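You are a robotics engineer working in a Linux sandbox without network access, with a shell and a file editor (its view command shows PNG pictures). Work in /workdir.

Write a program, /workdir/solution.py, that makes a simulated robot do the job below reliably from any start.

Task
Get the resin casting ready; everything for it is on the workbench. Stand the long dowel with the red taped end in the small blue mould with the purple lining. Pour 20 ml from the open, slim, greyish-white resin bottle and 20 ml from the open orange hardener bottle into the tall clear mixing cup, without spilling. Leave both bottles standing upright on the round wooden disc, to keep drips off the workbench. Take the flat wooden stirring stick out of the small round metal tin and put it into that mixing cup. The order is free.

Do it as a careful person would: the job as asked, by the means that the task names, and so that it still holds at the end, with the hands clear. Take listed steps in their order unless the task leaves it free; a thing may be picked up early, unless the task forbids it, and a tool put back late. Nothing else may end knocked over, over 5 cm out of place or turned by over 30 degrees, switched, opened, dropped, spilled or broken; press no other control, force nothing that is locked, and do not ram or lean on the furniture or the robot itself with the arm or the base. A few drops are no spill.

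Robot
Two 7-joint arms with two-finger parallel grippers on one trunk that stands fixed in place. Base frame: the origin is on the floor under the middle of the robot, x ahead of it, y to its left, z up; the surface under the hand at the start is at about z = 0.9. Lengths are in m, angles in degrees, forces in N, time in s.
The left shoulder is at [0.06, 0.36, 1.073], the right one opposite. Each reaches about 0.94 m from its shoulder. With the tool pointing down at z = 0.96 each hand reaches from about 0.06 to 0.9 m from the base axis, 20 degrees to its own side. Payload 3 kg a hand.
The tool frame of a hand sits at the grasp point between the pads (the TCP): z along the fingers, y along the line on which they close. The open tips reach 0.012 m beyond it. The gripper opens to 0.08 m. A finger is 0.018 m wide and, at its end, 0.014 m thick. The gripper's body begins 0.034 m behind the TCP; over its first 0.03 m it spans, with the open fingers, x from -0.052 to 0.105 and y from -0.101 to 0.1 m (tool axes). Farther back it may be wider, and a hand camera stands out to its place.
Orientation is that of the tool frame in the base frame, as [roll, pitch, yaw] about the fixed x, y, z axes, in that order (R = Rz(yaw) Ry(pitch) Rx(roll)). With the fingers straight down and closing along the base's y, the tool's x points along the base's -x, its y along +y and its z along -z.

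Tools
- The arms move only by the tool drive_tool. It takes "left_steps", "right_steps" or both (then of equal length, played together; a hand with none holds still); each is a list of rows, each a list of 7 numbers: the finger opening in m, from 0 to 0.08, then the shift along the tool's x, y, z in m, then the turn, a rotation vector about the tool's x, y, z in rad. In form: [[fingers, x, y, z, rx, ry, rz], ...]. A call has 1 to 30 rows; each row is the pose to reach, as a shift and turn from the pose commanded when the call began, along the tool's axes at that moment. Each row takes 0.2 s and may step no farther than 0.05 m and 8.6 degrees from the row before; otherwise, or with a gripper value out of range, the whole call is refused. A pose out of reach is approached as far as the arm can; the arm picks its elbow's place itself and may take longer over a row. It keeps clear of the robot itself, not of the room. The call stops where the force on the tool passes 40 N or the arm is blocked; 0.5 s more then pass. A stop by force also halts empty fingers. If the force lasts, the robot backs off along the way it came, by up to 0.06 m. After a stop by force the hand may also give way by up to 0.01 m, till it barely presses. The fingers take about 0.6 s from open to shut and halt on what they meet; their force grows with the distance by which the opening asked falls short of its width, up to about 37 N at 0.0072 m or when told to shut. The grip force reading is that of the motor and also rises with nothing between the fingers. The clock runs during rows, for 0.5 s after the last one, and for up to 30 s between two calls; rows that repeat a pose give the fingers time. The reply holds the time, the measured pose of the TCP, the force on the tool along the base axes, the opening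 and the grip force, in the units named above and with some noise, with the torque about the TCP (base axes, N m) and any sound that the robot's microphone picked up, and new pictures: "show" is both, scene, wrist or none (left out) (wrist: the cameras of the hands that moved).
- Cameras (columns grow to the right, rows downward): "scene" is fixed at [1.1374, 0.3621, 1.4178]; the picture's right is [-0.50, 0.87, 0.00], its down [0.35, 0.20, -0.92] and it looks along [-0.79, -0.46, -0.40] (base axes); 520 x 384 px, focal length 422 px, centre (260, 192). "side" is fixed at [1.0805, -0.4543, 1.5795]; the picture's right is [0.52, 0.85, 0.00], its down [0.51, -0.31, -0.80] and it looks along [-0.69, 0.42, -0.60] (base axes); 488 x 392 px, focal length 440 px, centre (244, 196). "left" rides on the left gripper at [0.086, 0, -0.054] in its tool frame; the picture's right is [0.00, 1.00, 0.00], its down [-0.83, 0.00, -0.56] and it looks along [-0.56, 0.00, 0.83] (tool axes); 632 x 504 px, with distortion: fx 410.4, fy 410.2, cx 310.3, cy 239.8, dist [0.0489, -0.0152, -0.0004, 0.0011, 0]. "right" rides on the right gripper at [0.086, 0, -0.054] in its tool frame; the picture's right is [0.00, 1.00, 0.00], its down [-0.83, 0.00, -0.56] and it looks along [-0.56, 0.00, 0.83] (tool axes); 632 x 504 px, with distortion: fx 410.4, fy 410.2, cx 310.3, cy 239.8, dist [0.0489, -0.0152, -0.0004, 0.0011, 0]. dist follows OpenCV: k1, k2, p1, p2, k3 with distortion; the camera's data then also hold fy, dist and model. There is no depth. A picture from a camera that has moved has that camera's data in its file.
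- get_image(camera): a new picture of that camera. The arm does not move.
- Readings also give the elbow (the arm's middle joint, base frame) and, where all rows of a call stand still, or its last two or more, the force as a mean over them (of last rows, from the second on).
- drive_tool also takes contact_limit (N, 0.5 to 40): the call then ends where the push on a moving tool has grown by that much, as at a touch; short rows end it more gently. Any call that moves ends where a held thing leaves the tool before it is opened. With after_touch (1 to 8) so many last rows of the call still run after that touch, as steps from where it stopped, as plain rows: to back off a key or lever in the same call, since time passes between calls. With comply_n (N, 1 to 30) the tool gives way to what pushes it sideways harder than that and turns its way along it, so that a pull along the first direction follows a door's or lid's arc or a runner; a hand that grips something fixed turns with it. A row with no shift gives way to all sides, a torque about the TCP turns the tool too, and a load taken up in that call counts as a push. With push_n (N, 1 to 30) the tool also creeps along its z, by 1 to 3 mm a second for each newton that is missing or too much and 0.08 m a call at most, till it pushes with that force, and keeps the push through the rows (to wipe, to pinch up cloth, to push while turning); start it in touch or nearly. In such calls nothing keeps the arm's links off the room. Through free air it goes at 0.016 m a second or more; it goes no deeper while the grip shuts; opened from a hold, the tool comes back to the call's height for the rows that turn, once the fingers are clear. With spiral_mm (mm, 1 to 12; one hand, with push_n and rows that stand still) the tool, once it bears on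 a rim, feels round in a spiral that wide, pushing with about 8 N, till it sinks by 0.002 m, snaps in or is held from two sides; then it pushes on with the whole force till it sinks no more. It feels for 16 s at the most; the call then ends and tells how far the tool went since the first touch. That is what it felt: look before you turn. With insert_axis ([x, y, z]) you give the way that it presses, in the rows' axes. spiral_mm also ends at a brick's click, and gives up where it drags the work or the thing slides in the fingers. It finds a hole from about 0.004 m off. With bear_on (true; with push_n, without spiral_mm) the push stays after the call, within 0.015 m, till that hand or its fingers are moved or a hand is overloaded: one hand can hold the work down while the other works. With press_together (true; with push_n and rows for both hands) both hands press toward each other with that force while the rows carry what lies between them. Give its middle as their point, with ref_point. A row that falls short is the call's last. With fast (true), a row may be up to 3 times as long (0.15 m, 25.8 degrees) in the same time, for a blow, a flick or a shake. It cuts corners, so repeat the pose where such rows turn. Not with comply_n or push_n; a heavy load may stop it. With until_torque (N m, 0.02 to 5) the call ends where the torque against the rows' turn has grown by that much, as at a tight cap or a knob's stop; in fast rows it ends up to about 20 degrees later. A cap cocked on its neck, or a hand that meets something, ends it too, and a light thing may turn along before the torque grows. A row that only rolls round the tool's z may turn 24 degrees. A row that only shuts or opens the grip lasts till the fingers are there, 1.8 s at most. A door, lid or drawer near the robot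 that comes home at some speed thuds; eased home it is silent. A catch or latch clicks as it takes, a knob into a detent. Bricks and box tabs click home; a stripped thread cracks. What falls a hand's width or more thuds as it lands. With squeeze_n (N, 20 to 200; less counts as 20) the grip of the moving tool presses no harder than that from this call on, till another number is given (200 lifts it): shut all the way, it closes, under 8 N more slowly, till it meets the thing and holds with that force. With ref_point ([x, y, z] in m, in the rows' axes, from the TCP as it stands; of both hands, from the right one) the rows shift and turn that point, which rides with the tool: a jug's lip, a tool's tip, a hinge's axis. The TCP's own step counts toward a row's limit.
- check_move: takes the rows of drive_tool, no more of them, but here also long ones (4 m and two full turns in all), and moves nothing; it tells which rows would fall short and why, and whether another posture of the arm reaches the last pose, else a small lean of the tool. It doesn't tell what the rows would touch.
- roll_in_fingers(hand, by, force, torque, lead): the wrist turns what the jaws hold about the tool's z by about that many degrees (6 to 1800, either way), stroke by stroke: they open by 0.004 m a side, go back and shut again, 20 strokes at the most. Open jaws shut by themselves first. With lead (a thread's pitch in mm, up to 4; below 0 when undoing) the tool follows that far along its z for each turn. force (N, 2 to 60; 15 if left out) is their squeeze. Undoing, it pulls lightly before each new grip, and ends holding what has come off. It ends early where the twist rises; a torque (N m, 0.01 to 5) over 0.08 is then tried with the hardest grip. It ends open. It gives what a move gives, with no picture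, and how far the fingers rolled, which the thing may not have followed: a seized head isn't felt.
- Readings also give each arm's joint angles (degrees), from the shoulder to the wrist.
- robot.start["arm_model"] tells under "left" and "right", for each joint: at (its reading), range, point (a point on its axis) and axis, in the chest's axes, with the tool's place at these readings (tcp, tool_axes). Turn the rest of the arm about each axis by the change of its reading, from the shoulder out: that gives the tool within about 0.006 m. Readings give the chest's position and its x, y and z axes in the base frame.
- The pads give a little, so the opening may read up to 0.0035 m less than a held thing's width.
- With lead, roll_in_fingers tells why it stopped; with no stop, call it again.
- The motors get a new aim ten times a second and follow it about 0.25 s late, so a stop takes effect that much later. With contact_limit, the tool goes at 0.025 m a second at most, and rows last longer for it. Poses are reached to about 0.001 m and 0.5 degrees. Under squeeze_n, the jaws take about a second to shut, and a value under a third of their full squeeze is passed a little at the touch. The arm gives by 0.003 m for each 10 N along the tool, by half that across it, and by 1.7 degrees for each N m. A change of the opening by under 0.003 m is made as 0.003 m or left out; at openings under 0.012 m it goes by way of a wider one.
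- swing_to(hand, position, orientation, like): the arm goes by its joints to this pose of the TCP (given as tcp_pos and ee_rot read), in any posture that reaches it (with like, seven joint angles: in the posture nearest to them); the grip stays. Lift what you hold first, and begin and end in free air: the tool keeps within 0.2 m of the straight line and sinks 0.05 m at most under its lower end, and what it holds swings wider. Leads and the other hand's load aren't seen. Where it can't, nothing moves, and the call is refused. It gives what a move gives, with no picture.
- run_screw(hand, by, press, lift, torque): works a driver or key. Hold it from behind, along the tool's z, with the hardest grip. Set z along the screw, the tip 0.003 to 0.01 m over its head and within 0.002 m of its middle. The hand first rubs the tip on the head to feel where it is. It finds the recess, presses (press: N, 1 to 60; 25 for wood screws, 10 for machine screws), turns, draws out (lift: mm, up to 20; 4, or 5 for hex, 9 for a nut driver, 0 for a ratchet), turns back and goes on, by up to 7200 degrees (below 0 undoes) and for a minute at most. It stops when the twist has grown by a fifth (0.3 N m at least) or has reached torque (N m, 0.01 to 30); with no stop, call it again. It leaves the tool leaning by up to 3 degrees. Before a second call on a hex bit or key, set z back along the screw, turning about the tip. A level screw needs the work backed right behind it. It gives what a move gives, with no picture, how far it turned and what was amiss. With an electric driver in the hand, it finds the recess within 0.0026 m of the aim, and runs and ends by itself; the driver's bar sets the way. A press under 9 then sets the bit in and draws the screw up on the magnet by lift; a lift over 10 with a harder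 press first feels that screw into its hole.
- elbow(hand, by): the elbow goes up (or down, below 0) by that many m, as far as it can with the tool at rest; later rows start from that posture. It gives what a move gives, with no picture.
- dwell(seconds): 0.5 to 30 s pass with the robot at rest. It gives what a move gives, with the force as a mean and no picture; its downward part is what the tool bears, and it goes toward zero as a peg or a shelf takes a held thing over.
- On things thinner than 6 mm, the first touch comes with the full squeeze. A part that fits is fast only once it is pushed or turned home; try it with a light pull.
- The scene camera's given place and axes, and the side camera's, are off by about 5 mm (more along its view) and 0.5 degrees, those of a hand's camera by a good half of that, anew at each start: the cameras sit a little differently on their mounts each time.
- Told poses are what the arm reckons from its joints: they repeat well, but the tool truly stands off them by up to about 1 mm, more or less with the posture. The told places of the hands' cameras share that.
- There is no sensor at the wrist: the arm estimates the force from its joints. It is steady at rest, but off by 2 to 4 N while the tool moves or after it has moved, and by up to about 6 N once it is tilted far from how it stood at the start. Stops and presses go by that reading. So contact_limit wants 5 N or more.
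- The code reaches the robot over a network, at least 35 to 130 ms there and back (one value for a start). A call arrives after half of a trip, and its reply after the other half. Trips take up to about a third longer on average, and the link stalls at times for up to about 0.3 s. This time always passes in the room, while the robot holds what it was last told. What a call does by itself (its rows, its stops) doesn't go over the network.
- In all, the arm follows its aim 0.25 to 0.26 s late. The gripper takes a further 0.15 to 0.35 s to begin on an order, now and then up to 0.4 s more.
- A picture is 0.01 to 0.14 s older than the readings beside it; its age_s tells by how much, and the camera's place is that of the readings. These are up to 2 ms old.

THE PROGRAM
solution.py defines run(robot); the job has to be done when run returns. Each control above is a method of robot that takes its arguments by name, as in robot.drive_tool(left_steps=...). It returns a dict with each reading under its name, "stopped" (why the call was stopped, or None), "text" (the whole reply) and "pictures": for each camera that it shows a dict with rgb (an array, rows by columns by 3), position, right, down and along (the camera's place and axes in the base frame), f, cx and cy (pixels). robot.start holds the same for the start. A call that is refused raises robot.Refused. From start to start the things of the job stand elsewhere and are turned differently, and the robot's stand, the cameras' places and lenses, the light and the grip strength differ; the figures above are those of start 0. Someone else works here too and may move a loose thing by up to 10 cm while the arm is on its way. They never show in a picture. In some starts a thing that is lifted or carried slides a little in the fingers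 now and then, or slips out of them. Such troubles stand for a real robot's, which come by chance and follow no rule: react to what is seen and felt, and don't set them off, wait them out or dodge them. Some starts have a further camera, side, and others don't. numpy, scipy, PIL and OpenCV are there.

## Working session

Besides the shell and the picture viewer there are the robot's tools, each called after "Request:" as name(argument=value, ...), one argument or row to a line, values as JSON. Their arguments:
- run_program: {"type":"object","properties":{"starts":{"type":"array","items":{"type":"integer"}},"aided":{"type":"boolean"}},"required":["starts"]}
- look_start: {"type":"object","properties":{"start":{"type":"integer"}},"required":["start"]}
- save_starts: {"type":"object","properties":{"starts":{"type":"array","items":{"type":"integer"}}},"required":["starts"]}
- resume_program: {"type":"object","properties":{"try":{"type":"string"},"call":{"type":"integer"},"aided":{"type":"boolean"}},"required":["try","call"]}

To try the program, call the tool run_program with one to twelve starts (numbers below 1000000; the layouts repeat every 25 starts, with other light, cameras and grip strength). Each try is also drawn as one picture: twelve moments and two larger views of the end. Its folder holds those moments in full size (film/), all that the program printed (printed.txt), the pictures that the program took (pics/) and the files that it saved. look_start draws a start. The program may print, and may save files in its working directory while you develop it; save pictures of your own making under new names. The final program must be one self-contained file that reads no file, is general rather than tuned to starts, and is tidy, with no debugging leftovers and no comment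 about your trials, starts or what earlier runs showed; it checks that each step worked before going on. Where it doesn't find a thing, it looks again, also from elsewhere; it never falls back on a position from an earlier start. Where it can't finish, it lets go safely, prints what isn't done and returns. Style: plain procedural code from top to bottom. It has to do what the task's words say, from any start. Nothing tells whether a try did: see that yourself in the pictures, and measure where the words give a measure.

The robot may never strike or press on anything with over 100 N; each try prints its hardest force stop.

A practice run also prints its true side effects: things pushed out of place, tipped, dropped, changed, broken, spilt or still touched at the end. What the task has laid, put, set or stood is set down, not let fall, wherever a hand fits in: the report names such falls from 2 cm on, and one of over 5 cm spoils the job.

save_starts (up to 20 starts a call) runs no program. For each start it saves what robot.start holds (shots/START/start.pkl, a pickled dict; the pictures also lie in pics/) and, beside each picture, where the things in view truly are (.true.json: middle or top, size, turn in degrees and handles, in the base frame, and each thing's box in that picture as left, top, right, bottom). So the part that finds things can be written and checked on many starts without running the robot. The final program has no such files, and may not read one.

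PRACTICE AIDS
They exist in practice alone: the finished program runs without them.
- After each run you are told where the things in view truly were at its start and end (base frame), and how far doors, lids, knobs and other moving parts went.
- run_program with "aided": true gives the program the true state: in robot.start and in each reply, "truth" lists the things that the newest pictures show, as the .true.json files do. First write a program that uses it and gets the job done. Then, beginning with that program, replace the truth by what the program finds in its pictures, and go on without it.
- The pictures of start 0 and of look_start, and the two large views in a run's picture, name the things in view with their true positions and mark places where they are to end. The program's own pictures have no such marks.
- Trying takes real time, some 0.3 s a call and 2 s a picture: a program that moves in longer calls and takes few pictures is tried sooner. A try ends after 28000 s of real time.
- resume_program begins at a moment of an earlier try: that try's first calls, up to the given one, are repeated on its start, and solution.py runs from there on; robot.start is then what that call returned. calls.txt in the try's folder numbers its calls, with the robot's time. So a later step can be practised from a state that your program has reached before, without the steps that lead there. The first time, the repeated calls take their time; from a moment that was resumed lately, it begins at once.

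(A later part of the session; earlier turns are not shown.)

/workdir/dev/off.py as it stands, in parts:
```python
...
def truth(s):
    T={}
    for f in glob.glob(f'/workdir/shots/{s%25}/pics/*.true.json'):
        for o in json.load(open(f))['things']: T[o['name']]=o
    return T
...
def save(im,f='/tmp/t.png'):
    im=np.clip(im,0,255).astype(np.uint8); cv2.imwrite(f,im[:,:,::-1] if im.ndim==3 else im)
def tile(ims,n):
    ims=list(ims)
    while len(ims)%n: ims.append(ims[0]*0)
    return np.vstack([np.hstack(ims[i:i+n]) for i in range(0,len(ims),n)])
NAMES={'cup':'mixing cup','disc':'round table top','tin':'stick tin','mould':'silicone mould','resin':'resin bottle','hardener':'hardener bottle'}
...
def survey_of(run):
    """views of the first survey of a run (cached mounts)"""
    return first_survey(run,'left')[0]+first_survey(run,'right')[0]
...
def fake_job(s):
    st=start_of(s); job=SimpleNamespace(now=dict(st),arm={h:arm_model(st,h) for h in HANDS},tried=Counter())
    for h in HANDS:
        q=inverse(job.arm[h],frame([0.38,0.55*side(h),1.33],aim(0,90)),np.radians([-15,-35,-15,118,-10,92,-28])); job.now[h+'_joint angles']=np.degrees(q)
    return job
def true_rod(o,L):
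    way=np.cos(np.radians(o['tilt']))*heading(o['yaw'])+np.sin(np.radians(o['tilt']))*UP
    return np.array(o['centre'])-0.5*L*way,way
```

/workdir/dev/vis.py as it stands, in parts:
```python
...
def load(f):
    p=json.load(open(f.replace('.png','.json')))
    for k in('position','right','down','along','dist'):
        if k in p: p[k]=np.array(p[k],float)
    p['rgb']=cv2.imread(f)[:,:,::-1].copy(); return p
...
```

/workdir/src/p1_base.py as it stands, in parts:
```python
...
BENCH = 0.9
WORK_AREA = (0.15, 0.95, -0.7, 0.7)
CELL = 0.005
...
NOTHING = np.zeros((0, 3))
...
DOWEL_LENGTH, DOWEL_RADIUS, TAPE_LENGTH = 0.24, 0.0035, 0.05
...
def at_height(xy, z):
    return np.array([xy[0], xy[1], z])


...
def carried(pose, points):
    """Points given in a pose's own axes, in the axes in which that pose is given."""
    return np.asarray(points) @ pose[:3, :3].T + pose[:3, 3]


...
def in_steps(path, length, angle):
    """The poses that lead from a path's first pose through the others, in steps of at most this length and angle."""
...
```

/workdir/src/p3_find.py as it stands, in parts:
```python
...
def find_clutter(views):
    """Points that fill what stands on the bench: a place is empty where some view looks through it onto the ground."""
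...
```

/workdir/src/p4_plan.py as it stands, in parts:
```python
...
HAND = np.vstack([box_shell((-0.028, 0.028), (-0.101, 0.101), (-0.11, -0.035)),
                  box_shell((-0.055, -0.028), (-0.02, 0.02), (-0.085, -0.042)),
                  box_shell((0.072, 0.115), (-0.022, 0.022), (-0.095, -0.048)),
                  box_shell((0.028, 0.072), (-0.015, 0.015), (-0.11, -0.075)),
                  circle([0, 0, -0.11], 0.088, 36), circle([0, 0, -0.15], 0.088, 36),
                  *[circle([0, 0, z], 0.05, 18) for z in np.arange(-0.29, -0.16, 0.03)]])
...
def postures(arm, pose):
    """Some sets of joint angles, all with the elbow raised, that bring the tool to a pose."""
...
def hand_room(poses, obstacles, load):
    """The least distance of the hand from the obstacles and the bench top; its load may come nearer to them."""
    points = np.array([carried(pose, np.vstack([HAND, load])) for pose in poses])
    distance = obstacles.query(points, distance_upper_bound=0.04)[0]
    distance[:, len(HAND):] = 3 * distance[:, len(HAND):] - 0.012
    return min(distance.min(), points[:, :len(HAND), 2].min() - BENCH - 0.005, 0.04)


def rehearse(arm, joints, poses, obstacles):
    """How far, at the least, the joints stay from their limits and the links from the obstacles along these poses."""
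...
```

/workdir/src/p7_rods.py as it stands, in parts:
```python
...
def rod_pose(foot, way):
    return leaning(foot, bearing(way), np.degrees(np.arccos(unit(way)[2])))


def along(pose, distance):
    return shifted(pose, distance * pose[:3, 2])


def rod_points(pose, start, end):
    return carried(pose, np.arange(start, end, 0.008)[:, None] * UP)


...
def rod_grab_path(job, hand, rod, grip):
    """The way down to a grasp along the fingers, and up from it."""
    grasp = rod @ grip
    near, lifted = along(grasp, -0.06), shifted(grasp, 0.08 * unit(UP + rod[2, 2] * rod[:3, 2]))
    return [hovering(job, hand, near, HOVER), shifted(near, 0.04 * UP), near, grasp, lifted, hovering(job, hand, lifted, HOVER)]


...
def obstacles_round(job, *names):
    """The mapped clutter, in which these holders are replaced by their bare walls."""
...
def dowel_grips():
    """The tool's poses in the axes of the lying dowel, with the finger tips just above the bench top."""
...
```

View /tmp/u.png

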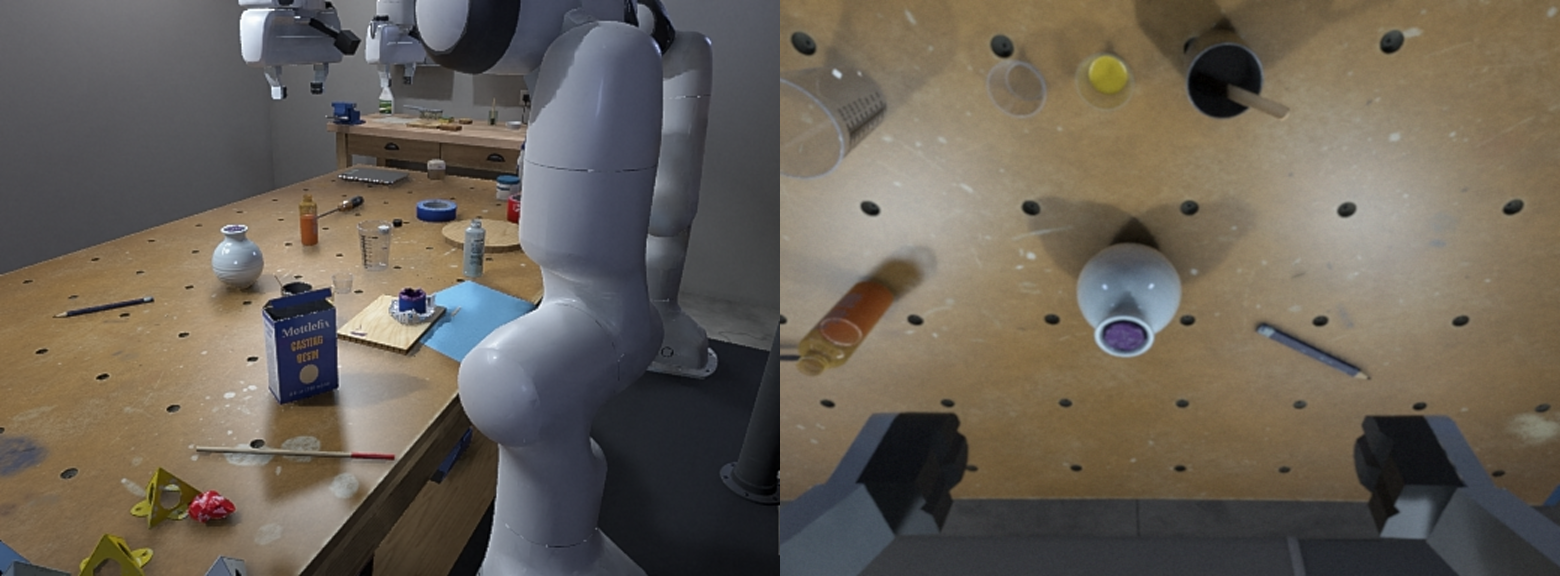

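```bash
cd /workdir; cat > /tmp/a.py <<'E'
exec(open('dev/off.py').read())
s=2
T=truth(s); job=fake_job(s); C=pickle.load(open(f'/workdir/dev/clutter_{s}.pkl','rb'))
P={n:at_height(T[NAMES[n]]['centre'],BENCH) for n in('cup','tin','mould')}
job.found=P; job.clutter=C; job.dowel=NOTHING
f,w=true_rod(T['taped dowel'],DOWEL_LENGTH); d=rod_pose(f+w*DOWEL_LENGTH,-w)
ob=obstacles_round(job,'tin','cup','mould'); tree=cKDTree(ob)
print(d[:3,3],along(d,.24)[:3,3],{k:(v['centre'],v.get('size')) for k,v in T.items() if 'box' in k})
for key,g in dowel_grips().items():
    if key[0]<170: continue
    path=rod_grab_path(job,'left',d,g)
    poses=in_steps(path,0.03,12)
    pts=np.array([carried(p,HAND) for p in poses]); dist,idx=tree.query(pts)
    i=np.unravel_index(dist.argmin(),dist.shape)
    print(key,round(hand_room(poses,tree,NOTHING),3),i[0],len(poses),HAND[i[1]].round(3),ob[idx[i]].round(3),[np.round(rehearse(job.arm['left'],q,poses,tree),3) for q in postures(job.arm['left'],path[0])])
H=np.zeros((160,280))
for p in C:
    i,j=int(round((p[0]-WORK_AREA[0])/CELL)),int(round((p[1]-WORK_AREA[2])/CELL)); H[i,j]=max(H[i,j],p[2]-BENCH)
im=cv2.applyColorMap((H/0.17*255).astype(np.uint8),cv2.COLORMAP_TURBO)[:,:,::-1].copy()
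for p in rod_points(d,0,.24): im[int(round((p[0]-WORK_AREA[0])/CELL)),int(round((p[1]-WORK_AREA[2])/CELL))]=255
save(cv2.resize(im,None,fx=5,fy=5,interpolation=cv2.INTER_NEAREST))
E
python3 /tmp/a.py
```

```text
[0.2341 0.3965 0.903 ] [0.4479 0.5055 0.903 ] {'resin box lid': ([0.424, 0.329, 1.042], None)}
(175, -26, 0) 0.001 5 21 [-0.006 -0.061 -0.035] [0.4  0.55 1.07] [array([28.738,  0.009]), array([0., 0.]), array([28.741,  0.012]), array([28.36 ,  0.014])]
(175, -26, 180) 0.001 5 21 [ 0.006  0.061 -0.035] [0.4  0.55 1.07] [array([28.729,  0.011]), array([28.745,  0.012]), array([28.625,  0.014])]
(175, -13, 0) 0.001 9 21 [-0.    -0.088 -0.11 ] [0.38 0.57 1.05] [array([20.022,  0.003]), array([0., 0.]), array([18.948,  0.011]), array([19.06 ,  0.019]), array([18.956,  0.015])]
(175, -13, 180) 0.001 9 21 [ 0.     0.088 -0.11 ] [0.38 0.57 1.05] [array([19.082,  0.007]), array([19.722,  0.003]), array([18.947,  0.014]), array([19.415,  0.014])]
(175, 0, 0) 0.001 11 21 [ 0.015 -0.087 -0.11 ] [0.365 0.56  1.05 ] [array([12.652, -0.004]), array([9.561, 0.014]), array([10.289,  0.002]), array([9.671, 0.024])]
(175, 0, 180) 0.001 11 21 [-0.015  0.087 -0.11 ] [0.365 0.56  1.05 ] [array([9.915, 0.006]), array([11.892, -0.004]), array([9.422, 0.027]), array([11.309,  0.003]), array([9.928, 0.018])]
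(175, 13, 0) 0.001 9 21 [ 0.006  0.101 -0.035] [0.425 0.38  0.98 ] [array([ 5.824, -0.005]), array([0., 0.]), array([0., 0.])]
(175, 13, 180) 0.001 9 21 [-0.006 -0.101 -0.035] [0.425 0.38  0.98 ] [array([1.719, 0.017]), array([ 4.982, -0.004]), array([0., 0.]), array([4.756, 0.001])]
(175, 26, 0) 0.001 10 21 [ 0.028  0.101 -0.048] [0.435 0.385 0.97 ] [array([0., 0.]), array([0., 0.]), array([0., 0.])]
(175, 26, 180) 0.001 10 21 [-0.028 -0.101 -0.048] [0.435 0.385 0.97 ] [array([0., 0.]), array([0., 0.]), array([0., 0.]), array([0., 0.])]
(190, -26, 0) 0.001 5 21 [-0.006 -0.088 -0.035] [0.4  0.58 1.07] [array([31.53 ,  0.012]), array([0., 0.]), array([31.544,  0.012]), array([28.88 ,  0.014])]
(190, -26, 180) 0.001 5 21 [ 0.006  0.088 -0.035] [0.4  0.58 1.07] [array([31.537,  0.012]), array([31.545,  0.012]), array([31.388,  0.014])]
(190, -13, 0) 0.001 5 21 [ 0.017 -0.088 -0.035] [0.4  0.58 1.07] [array([22.345,  0.004]), array([0., 0.]), array([21.615,  0.009]), array([21.502,  0.014]), array([21.628,  0.011])]
(190, -13, 180) 0.001 5 21 [-0.017  0.088 -0.035] [0.4  0.58 1.07] [array([21.699,  0.007]), array([21.617,  0.01 ]), array([21.902,  0.016])]
(190, 0, 0) 0.001 8 21 [-0.028  0.101 -0.048] [0.425 0.38  1.02 ] [array([14.891, -0.001]), array([12.122,  0.009]), array([12.634,  0.001]), array([12.213,  0.018])]
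(190, 0, 180) 0.001 8 21 [ 0.028 -0.101 -0.048] [0.425 0.38  1.02 ] [array([12.433,  0.003]), array([14.188, -0.003]), array([12.018,  0.019]), array([13.506,  0.001])]
(190, 13, 0) 0.002 10 21 [ 0.044 -0.076 -0.15 ] [0.375 0.555 1.07 ] [array([ 8.131, -0.006]), array([3.697, 0.011]), array([3.405, 0.033])]
(190, 13, 180) 0.002 10 21 [-0.044  0.076 -0.15 ] [0.375 0.555 1.07 ] [array([3.941, 0.008]), array([ 7.291, -0.008]), array([3.073, 0.044]), array([ 6.939, -0.007])]
(190, 26, 0) 0.001 10 21 [ 0.006  0.101 -0.035] [0.435 0.385 0.95 ] [array([0., 0.]), array([0., 0.]), array([0., 0.])]
(190, 26, 180) 0.001 10 21 [-0.006 -0.101 -0.035] [0.435 0.385 0.95 ] [array([0., 0.]), array([0., 0.]), array([0., 0.]), array([0., 0.])]
(205, -26, 0) 0.001 10 21 [ 0.017 -0.061 -0.035] [0.42 0.56 0.94] [array([31.068,  0.014]), array([0., 0.]), array([32.76 ,  0.013]), array([29.472,  0.013])]
(205, -26, 180) 0.001 10 21 [-0.017  0.061 -0.035] [0.42 0.56 0.94] [array([34.408,  0.013]), array([34.39 ,  0.013]), array([34.212,  0.013])]
(205, -13, 0) 0.001 6 21 [-0.017 -0.074 -0.035] [0.39 0.56 1.05] [array([24.714,  0.005]), array([0., 0.]), array([24.317,  0.009]), array([24.368,  0.01 ]), array([24.33 ,  0.009])]
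(205, -13, 180) 0.001 6 21 [ 0.017  0.074 -0.035] [0.39 0.56 1.05] [array([24.357,  0.007]), array([24.321,  0.009]), array([24.471,  0.012])]
(205, 0, 0) 0.001 10 21 [-0.028  0.007 -0.048] [0.395 0.47  0.96 ] [array([17.115, -0.002]), array([14.71 ,  0.006]), array([14.78 ,  0.013])]
(205, 0, 180) 0.001 10 21 [ 0.028 -0.007 -0.048] [0.395 0.47  0.96 ] [array([14.965,  0.002]), array([16.474, -0.002]), array([14.639,  0.012]), array([15.734, -0.001])]
(205, 13, 0) 0.001 9 21 [-0.017  0.101 -0.073] [0.425 0.38  1.01 ] [array([10.285, -0.006]), array([6.152, 0.003]), array([5.895, 0.023])]
(205, 13, 180) 0.001 9 21 [ 0.017 -0.101 -0.073] [0.425 0.38  1.01 ] [array([ 6.456, -0.001]), array([ 9.596, -0.009]), array([5.585, 0.03 ]), array([ 8.986, -0.012])]
(205, 26, 0) 0.001 10 21 [-0.017  0.101 -0.048] [0.425 0.38  0.95 ] [array([2.45 , 0.001]), array([1.719, 0.002]), array([0., 0.])]
(205, 26, 180) 0.001 10 21 [ 0.017 -0.101 -0.048] [0.425 0.38  0.95 ] [array([0., 0.]), array([1.74 , 0.002]), array([0., 0.]), array([ 1.719, -0.016])]
(220, -26, 0) 0.001 10 21 [-0.006 -0.074 -0.035] [0.41 0.57 0.95] [array([28.495,  0.016]), array([0., 0.]), array([32.259,  0.014]), array([30.074,  0.013])]
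(220, -26, 180) 0.001 10 21 [ 0.006  0.074 -0.035] [0.41 0.57 0.95] [array([37.35 ,  0.015]), array([37.285,  0.014]), array([37.096,  0.013])]
(220, -13, 0) 0.001 10 21 [-0.006 -0.074 -0.035] [0.4   0.565 0.95 ] [array([27.185,  0.006]), array([0., 0.]), array([27.057,  0.009]), array([27.085,  0.01 ])]
(220, -13, 180) 0.001 10 21 [ 0.006  0.074 -0.035] [0.4   0.565 0.95 ] [array([27.066,  0.008]), array([27.06 ,  0.009]), array([27.123,  0.01 ])]
(220, 0, 0) 0.001 11 21 [-0.    -0.088 -0.11 ] [0.39  0.575 1.05 ] [array([19.297, -0.002]), array([17.33, -0.  ]), array([17.379,  0.008])]
(220, 0, 180) 0.001 11 21 [ 0.     0.088 -0.11 ] [0.39  0.575 1.05 ] [array([17.521, -0.003]), array([18.702, -0.003]), array([17.286,  0.003]), array([18.013, -0.001])]
(220, 13, 0) 0.001 9 21 [-0.    -0.088 -0.11 ] [0.36 0.56 1.05] [array([12.574, -0.003]), array([ 8.627, -0.005]), array([10.13 , -0.013]), array([8.398, 0.015])]
(220, 13, 180) 0.001 9 21 [ 0.     0.088 -0.11 ] [0.36 0.56 1.05] [array([ 8.967, -0.008]), array([11.766, -0.009]), array([8.123, 0.017]), array([11.162, -0.015]), array([8.805, 0.006])]
(220, 26, 0) 0.001 8 21 [-0.006  0.101 -0.048] [0.425 0.38  1.01 ] [array([ 5.043, -0.   ]), array([ 1.719, -0.006]), array([0., 0.])]
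(220, 26, 180) 0.001 8 21 [ 0.006 -0.101 -0.048] [0.425 0.38  1.01 ] [array([0., 0.]), array([ 4.253, -0.   ]), array([0., 0.]), array([ 3.946, -0.019])]
```

View /tmp/t.png

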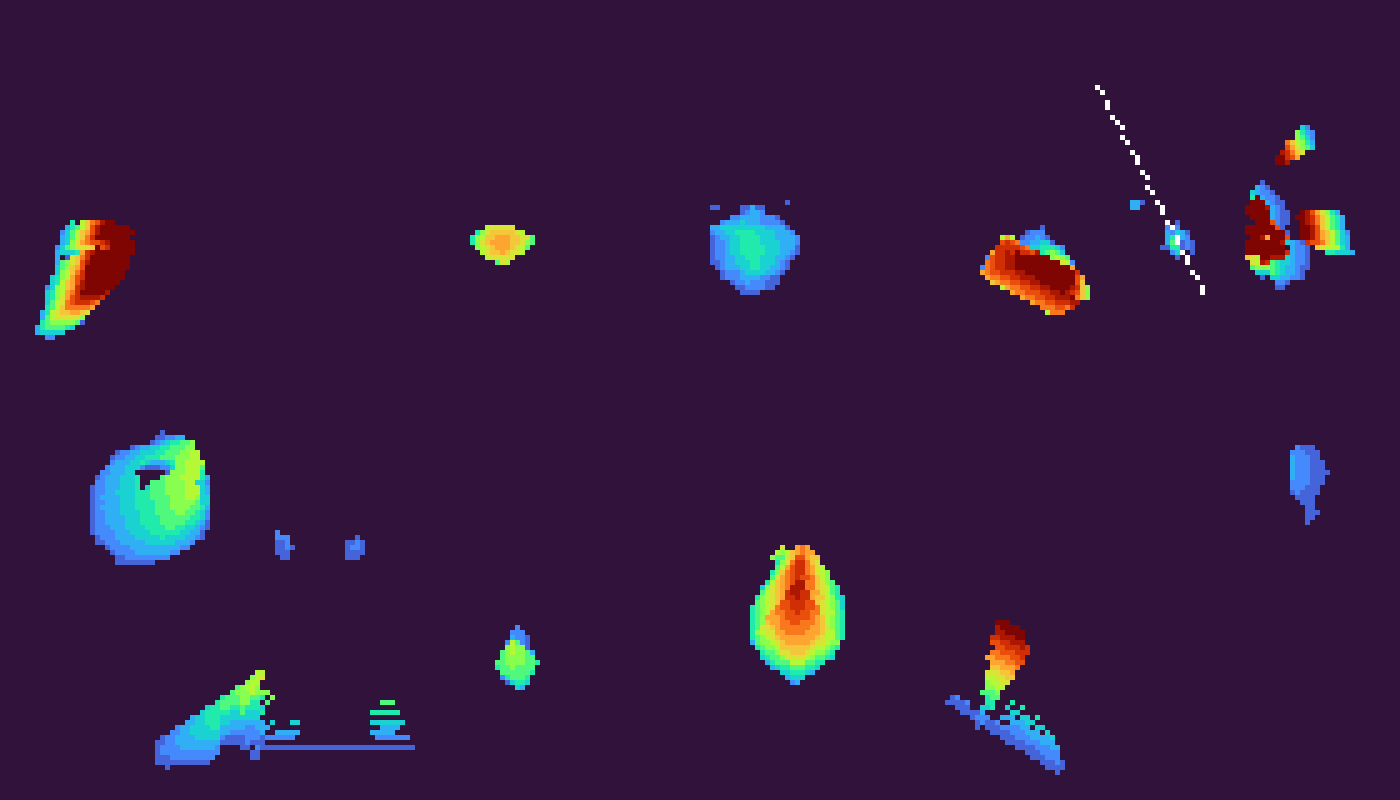

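```bash
cd /workdir; cat >> dev/off.py <<'E'
def height_map(C,k=4,extra=()):
    H=np.zeros((160,280))
    ij=lambda p:(min(159,max(0,int(round((p[0]-WORK_AREA[0])/CELL)))),min(279,max(0,int(round((p[1]-WORK_AREA[2])/CELL)))))
    for p in C: H[ij(p)]=max(H[ij(p)],p[2]-BENCH)
    im=cv2.applyColorMap((H/0.17*255).astype(np.uint8),cv2.COLORMAP_TURBO)[:,:,::-1].copy()
    for p in extra: im[ij(p)]=255
    return cv2.resize(im,None,fx=k,fy=k,interpolation=cv2.INTER_NEAREST)
E
cat > /tmp/a.py <<'E'
exec(open('dev/off.py').read())
V=survey_of('/workdir/runs/010_start2')
C=find_clutter(V)
T=truth(2);f,w=true_rod(T['taped dowel'],DOWEL_LENGTH); d=rod_pose(f+w*DOWEL_LENGTH,-w)
m=height_map(C,5,rod_points(d,0,.24))
ims=[cv2.resize(v['rgb'],(350,280),interpolation=cv2.INTER_AREA) for v in V[:8]]
save(np.vstack([m[:500],tile(ims,4)]))
E
python3 /tmp/a.py
```

```text
(no output)
```

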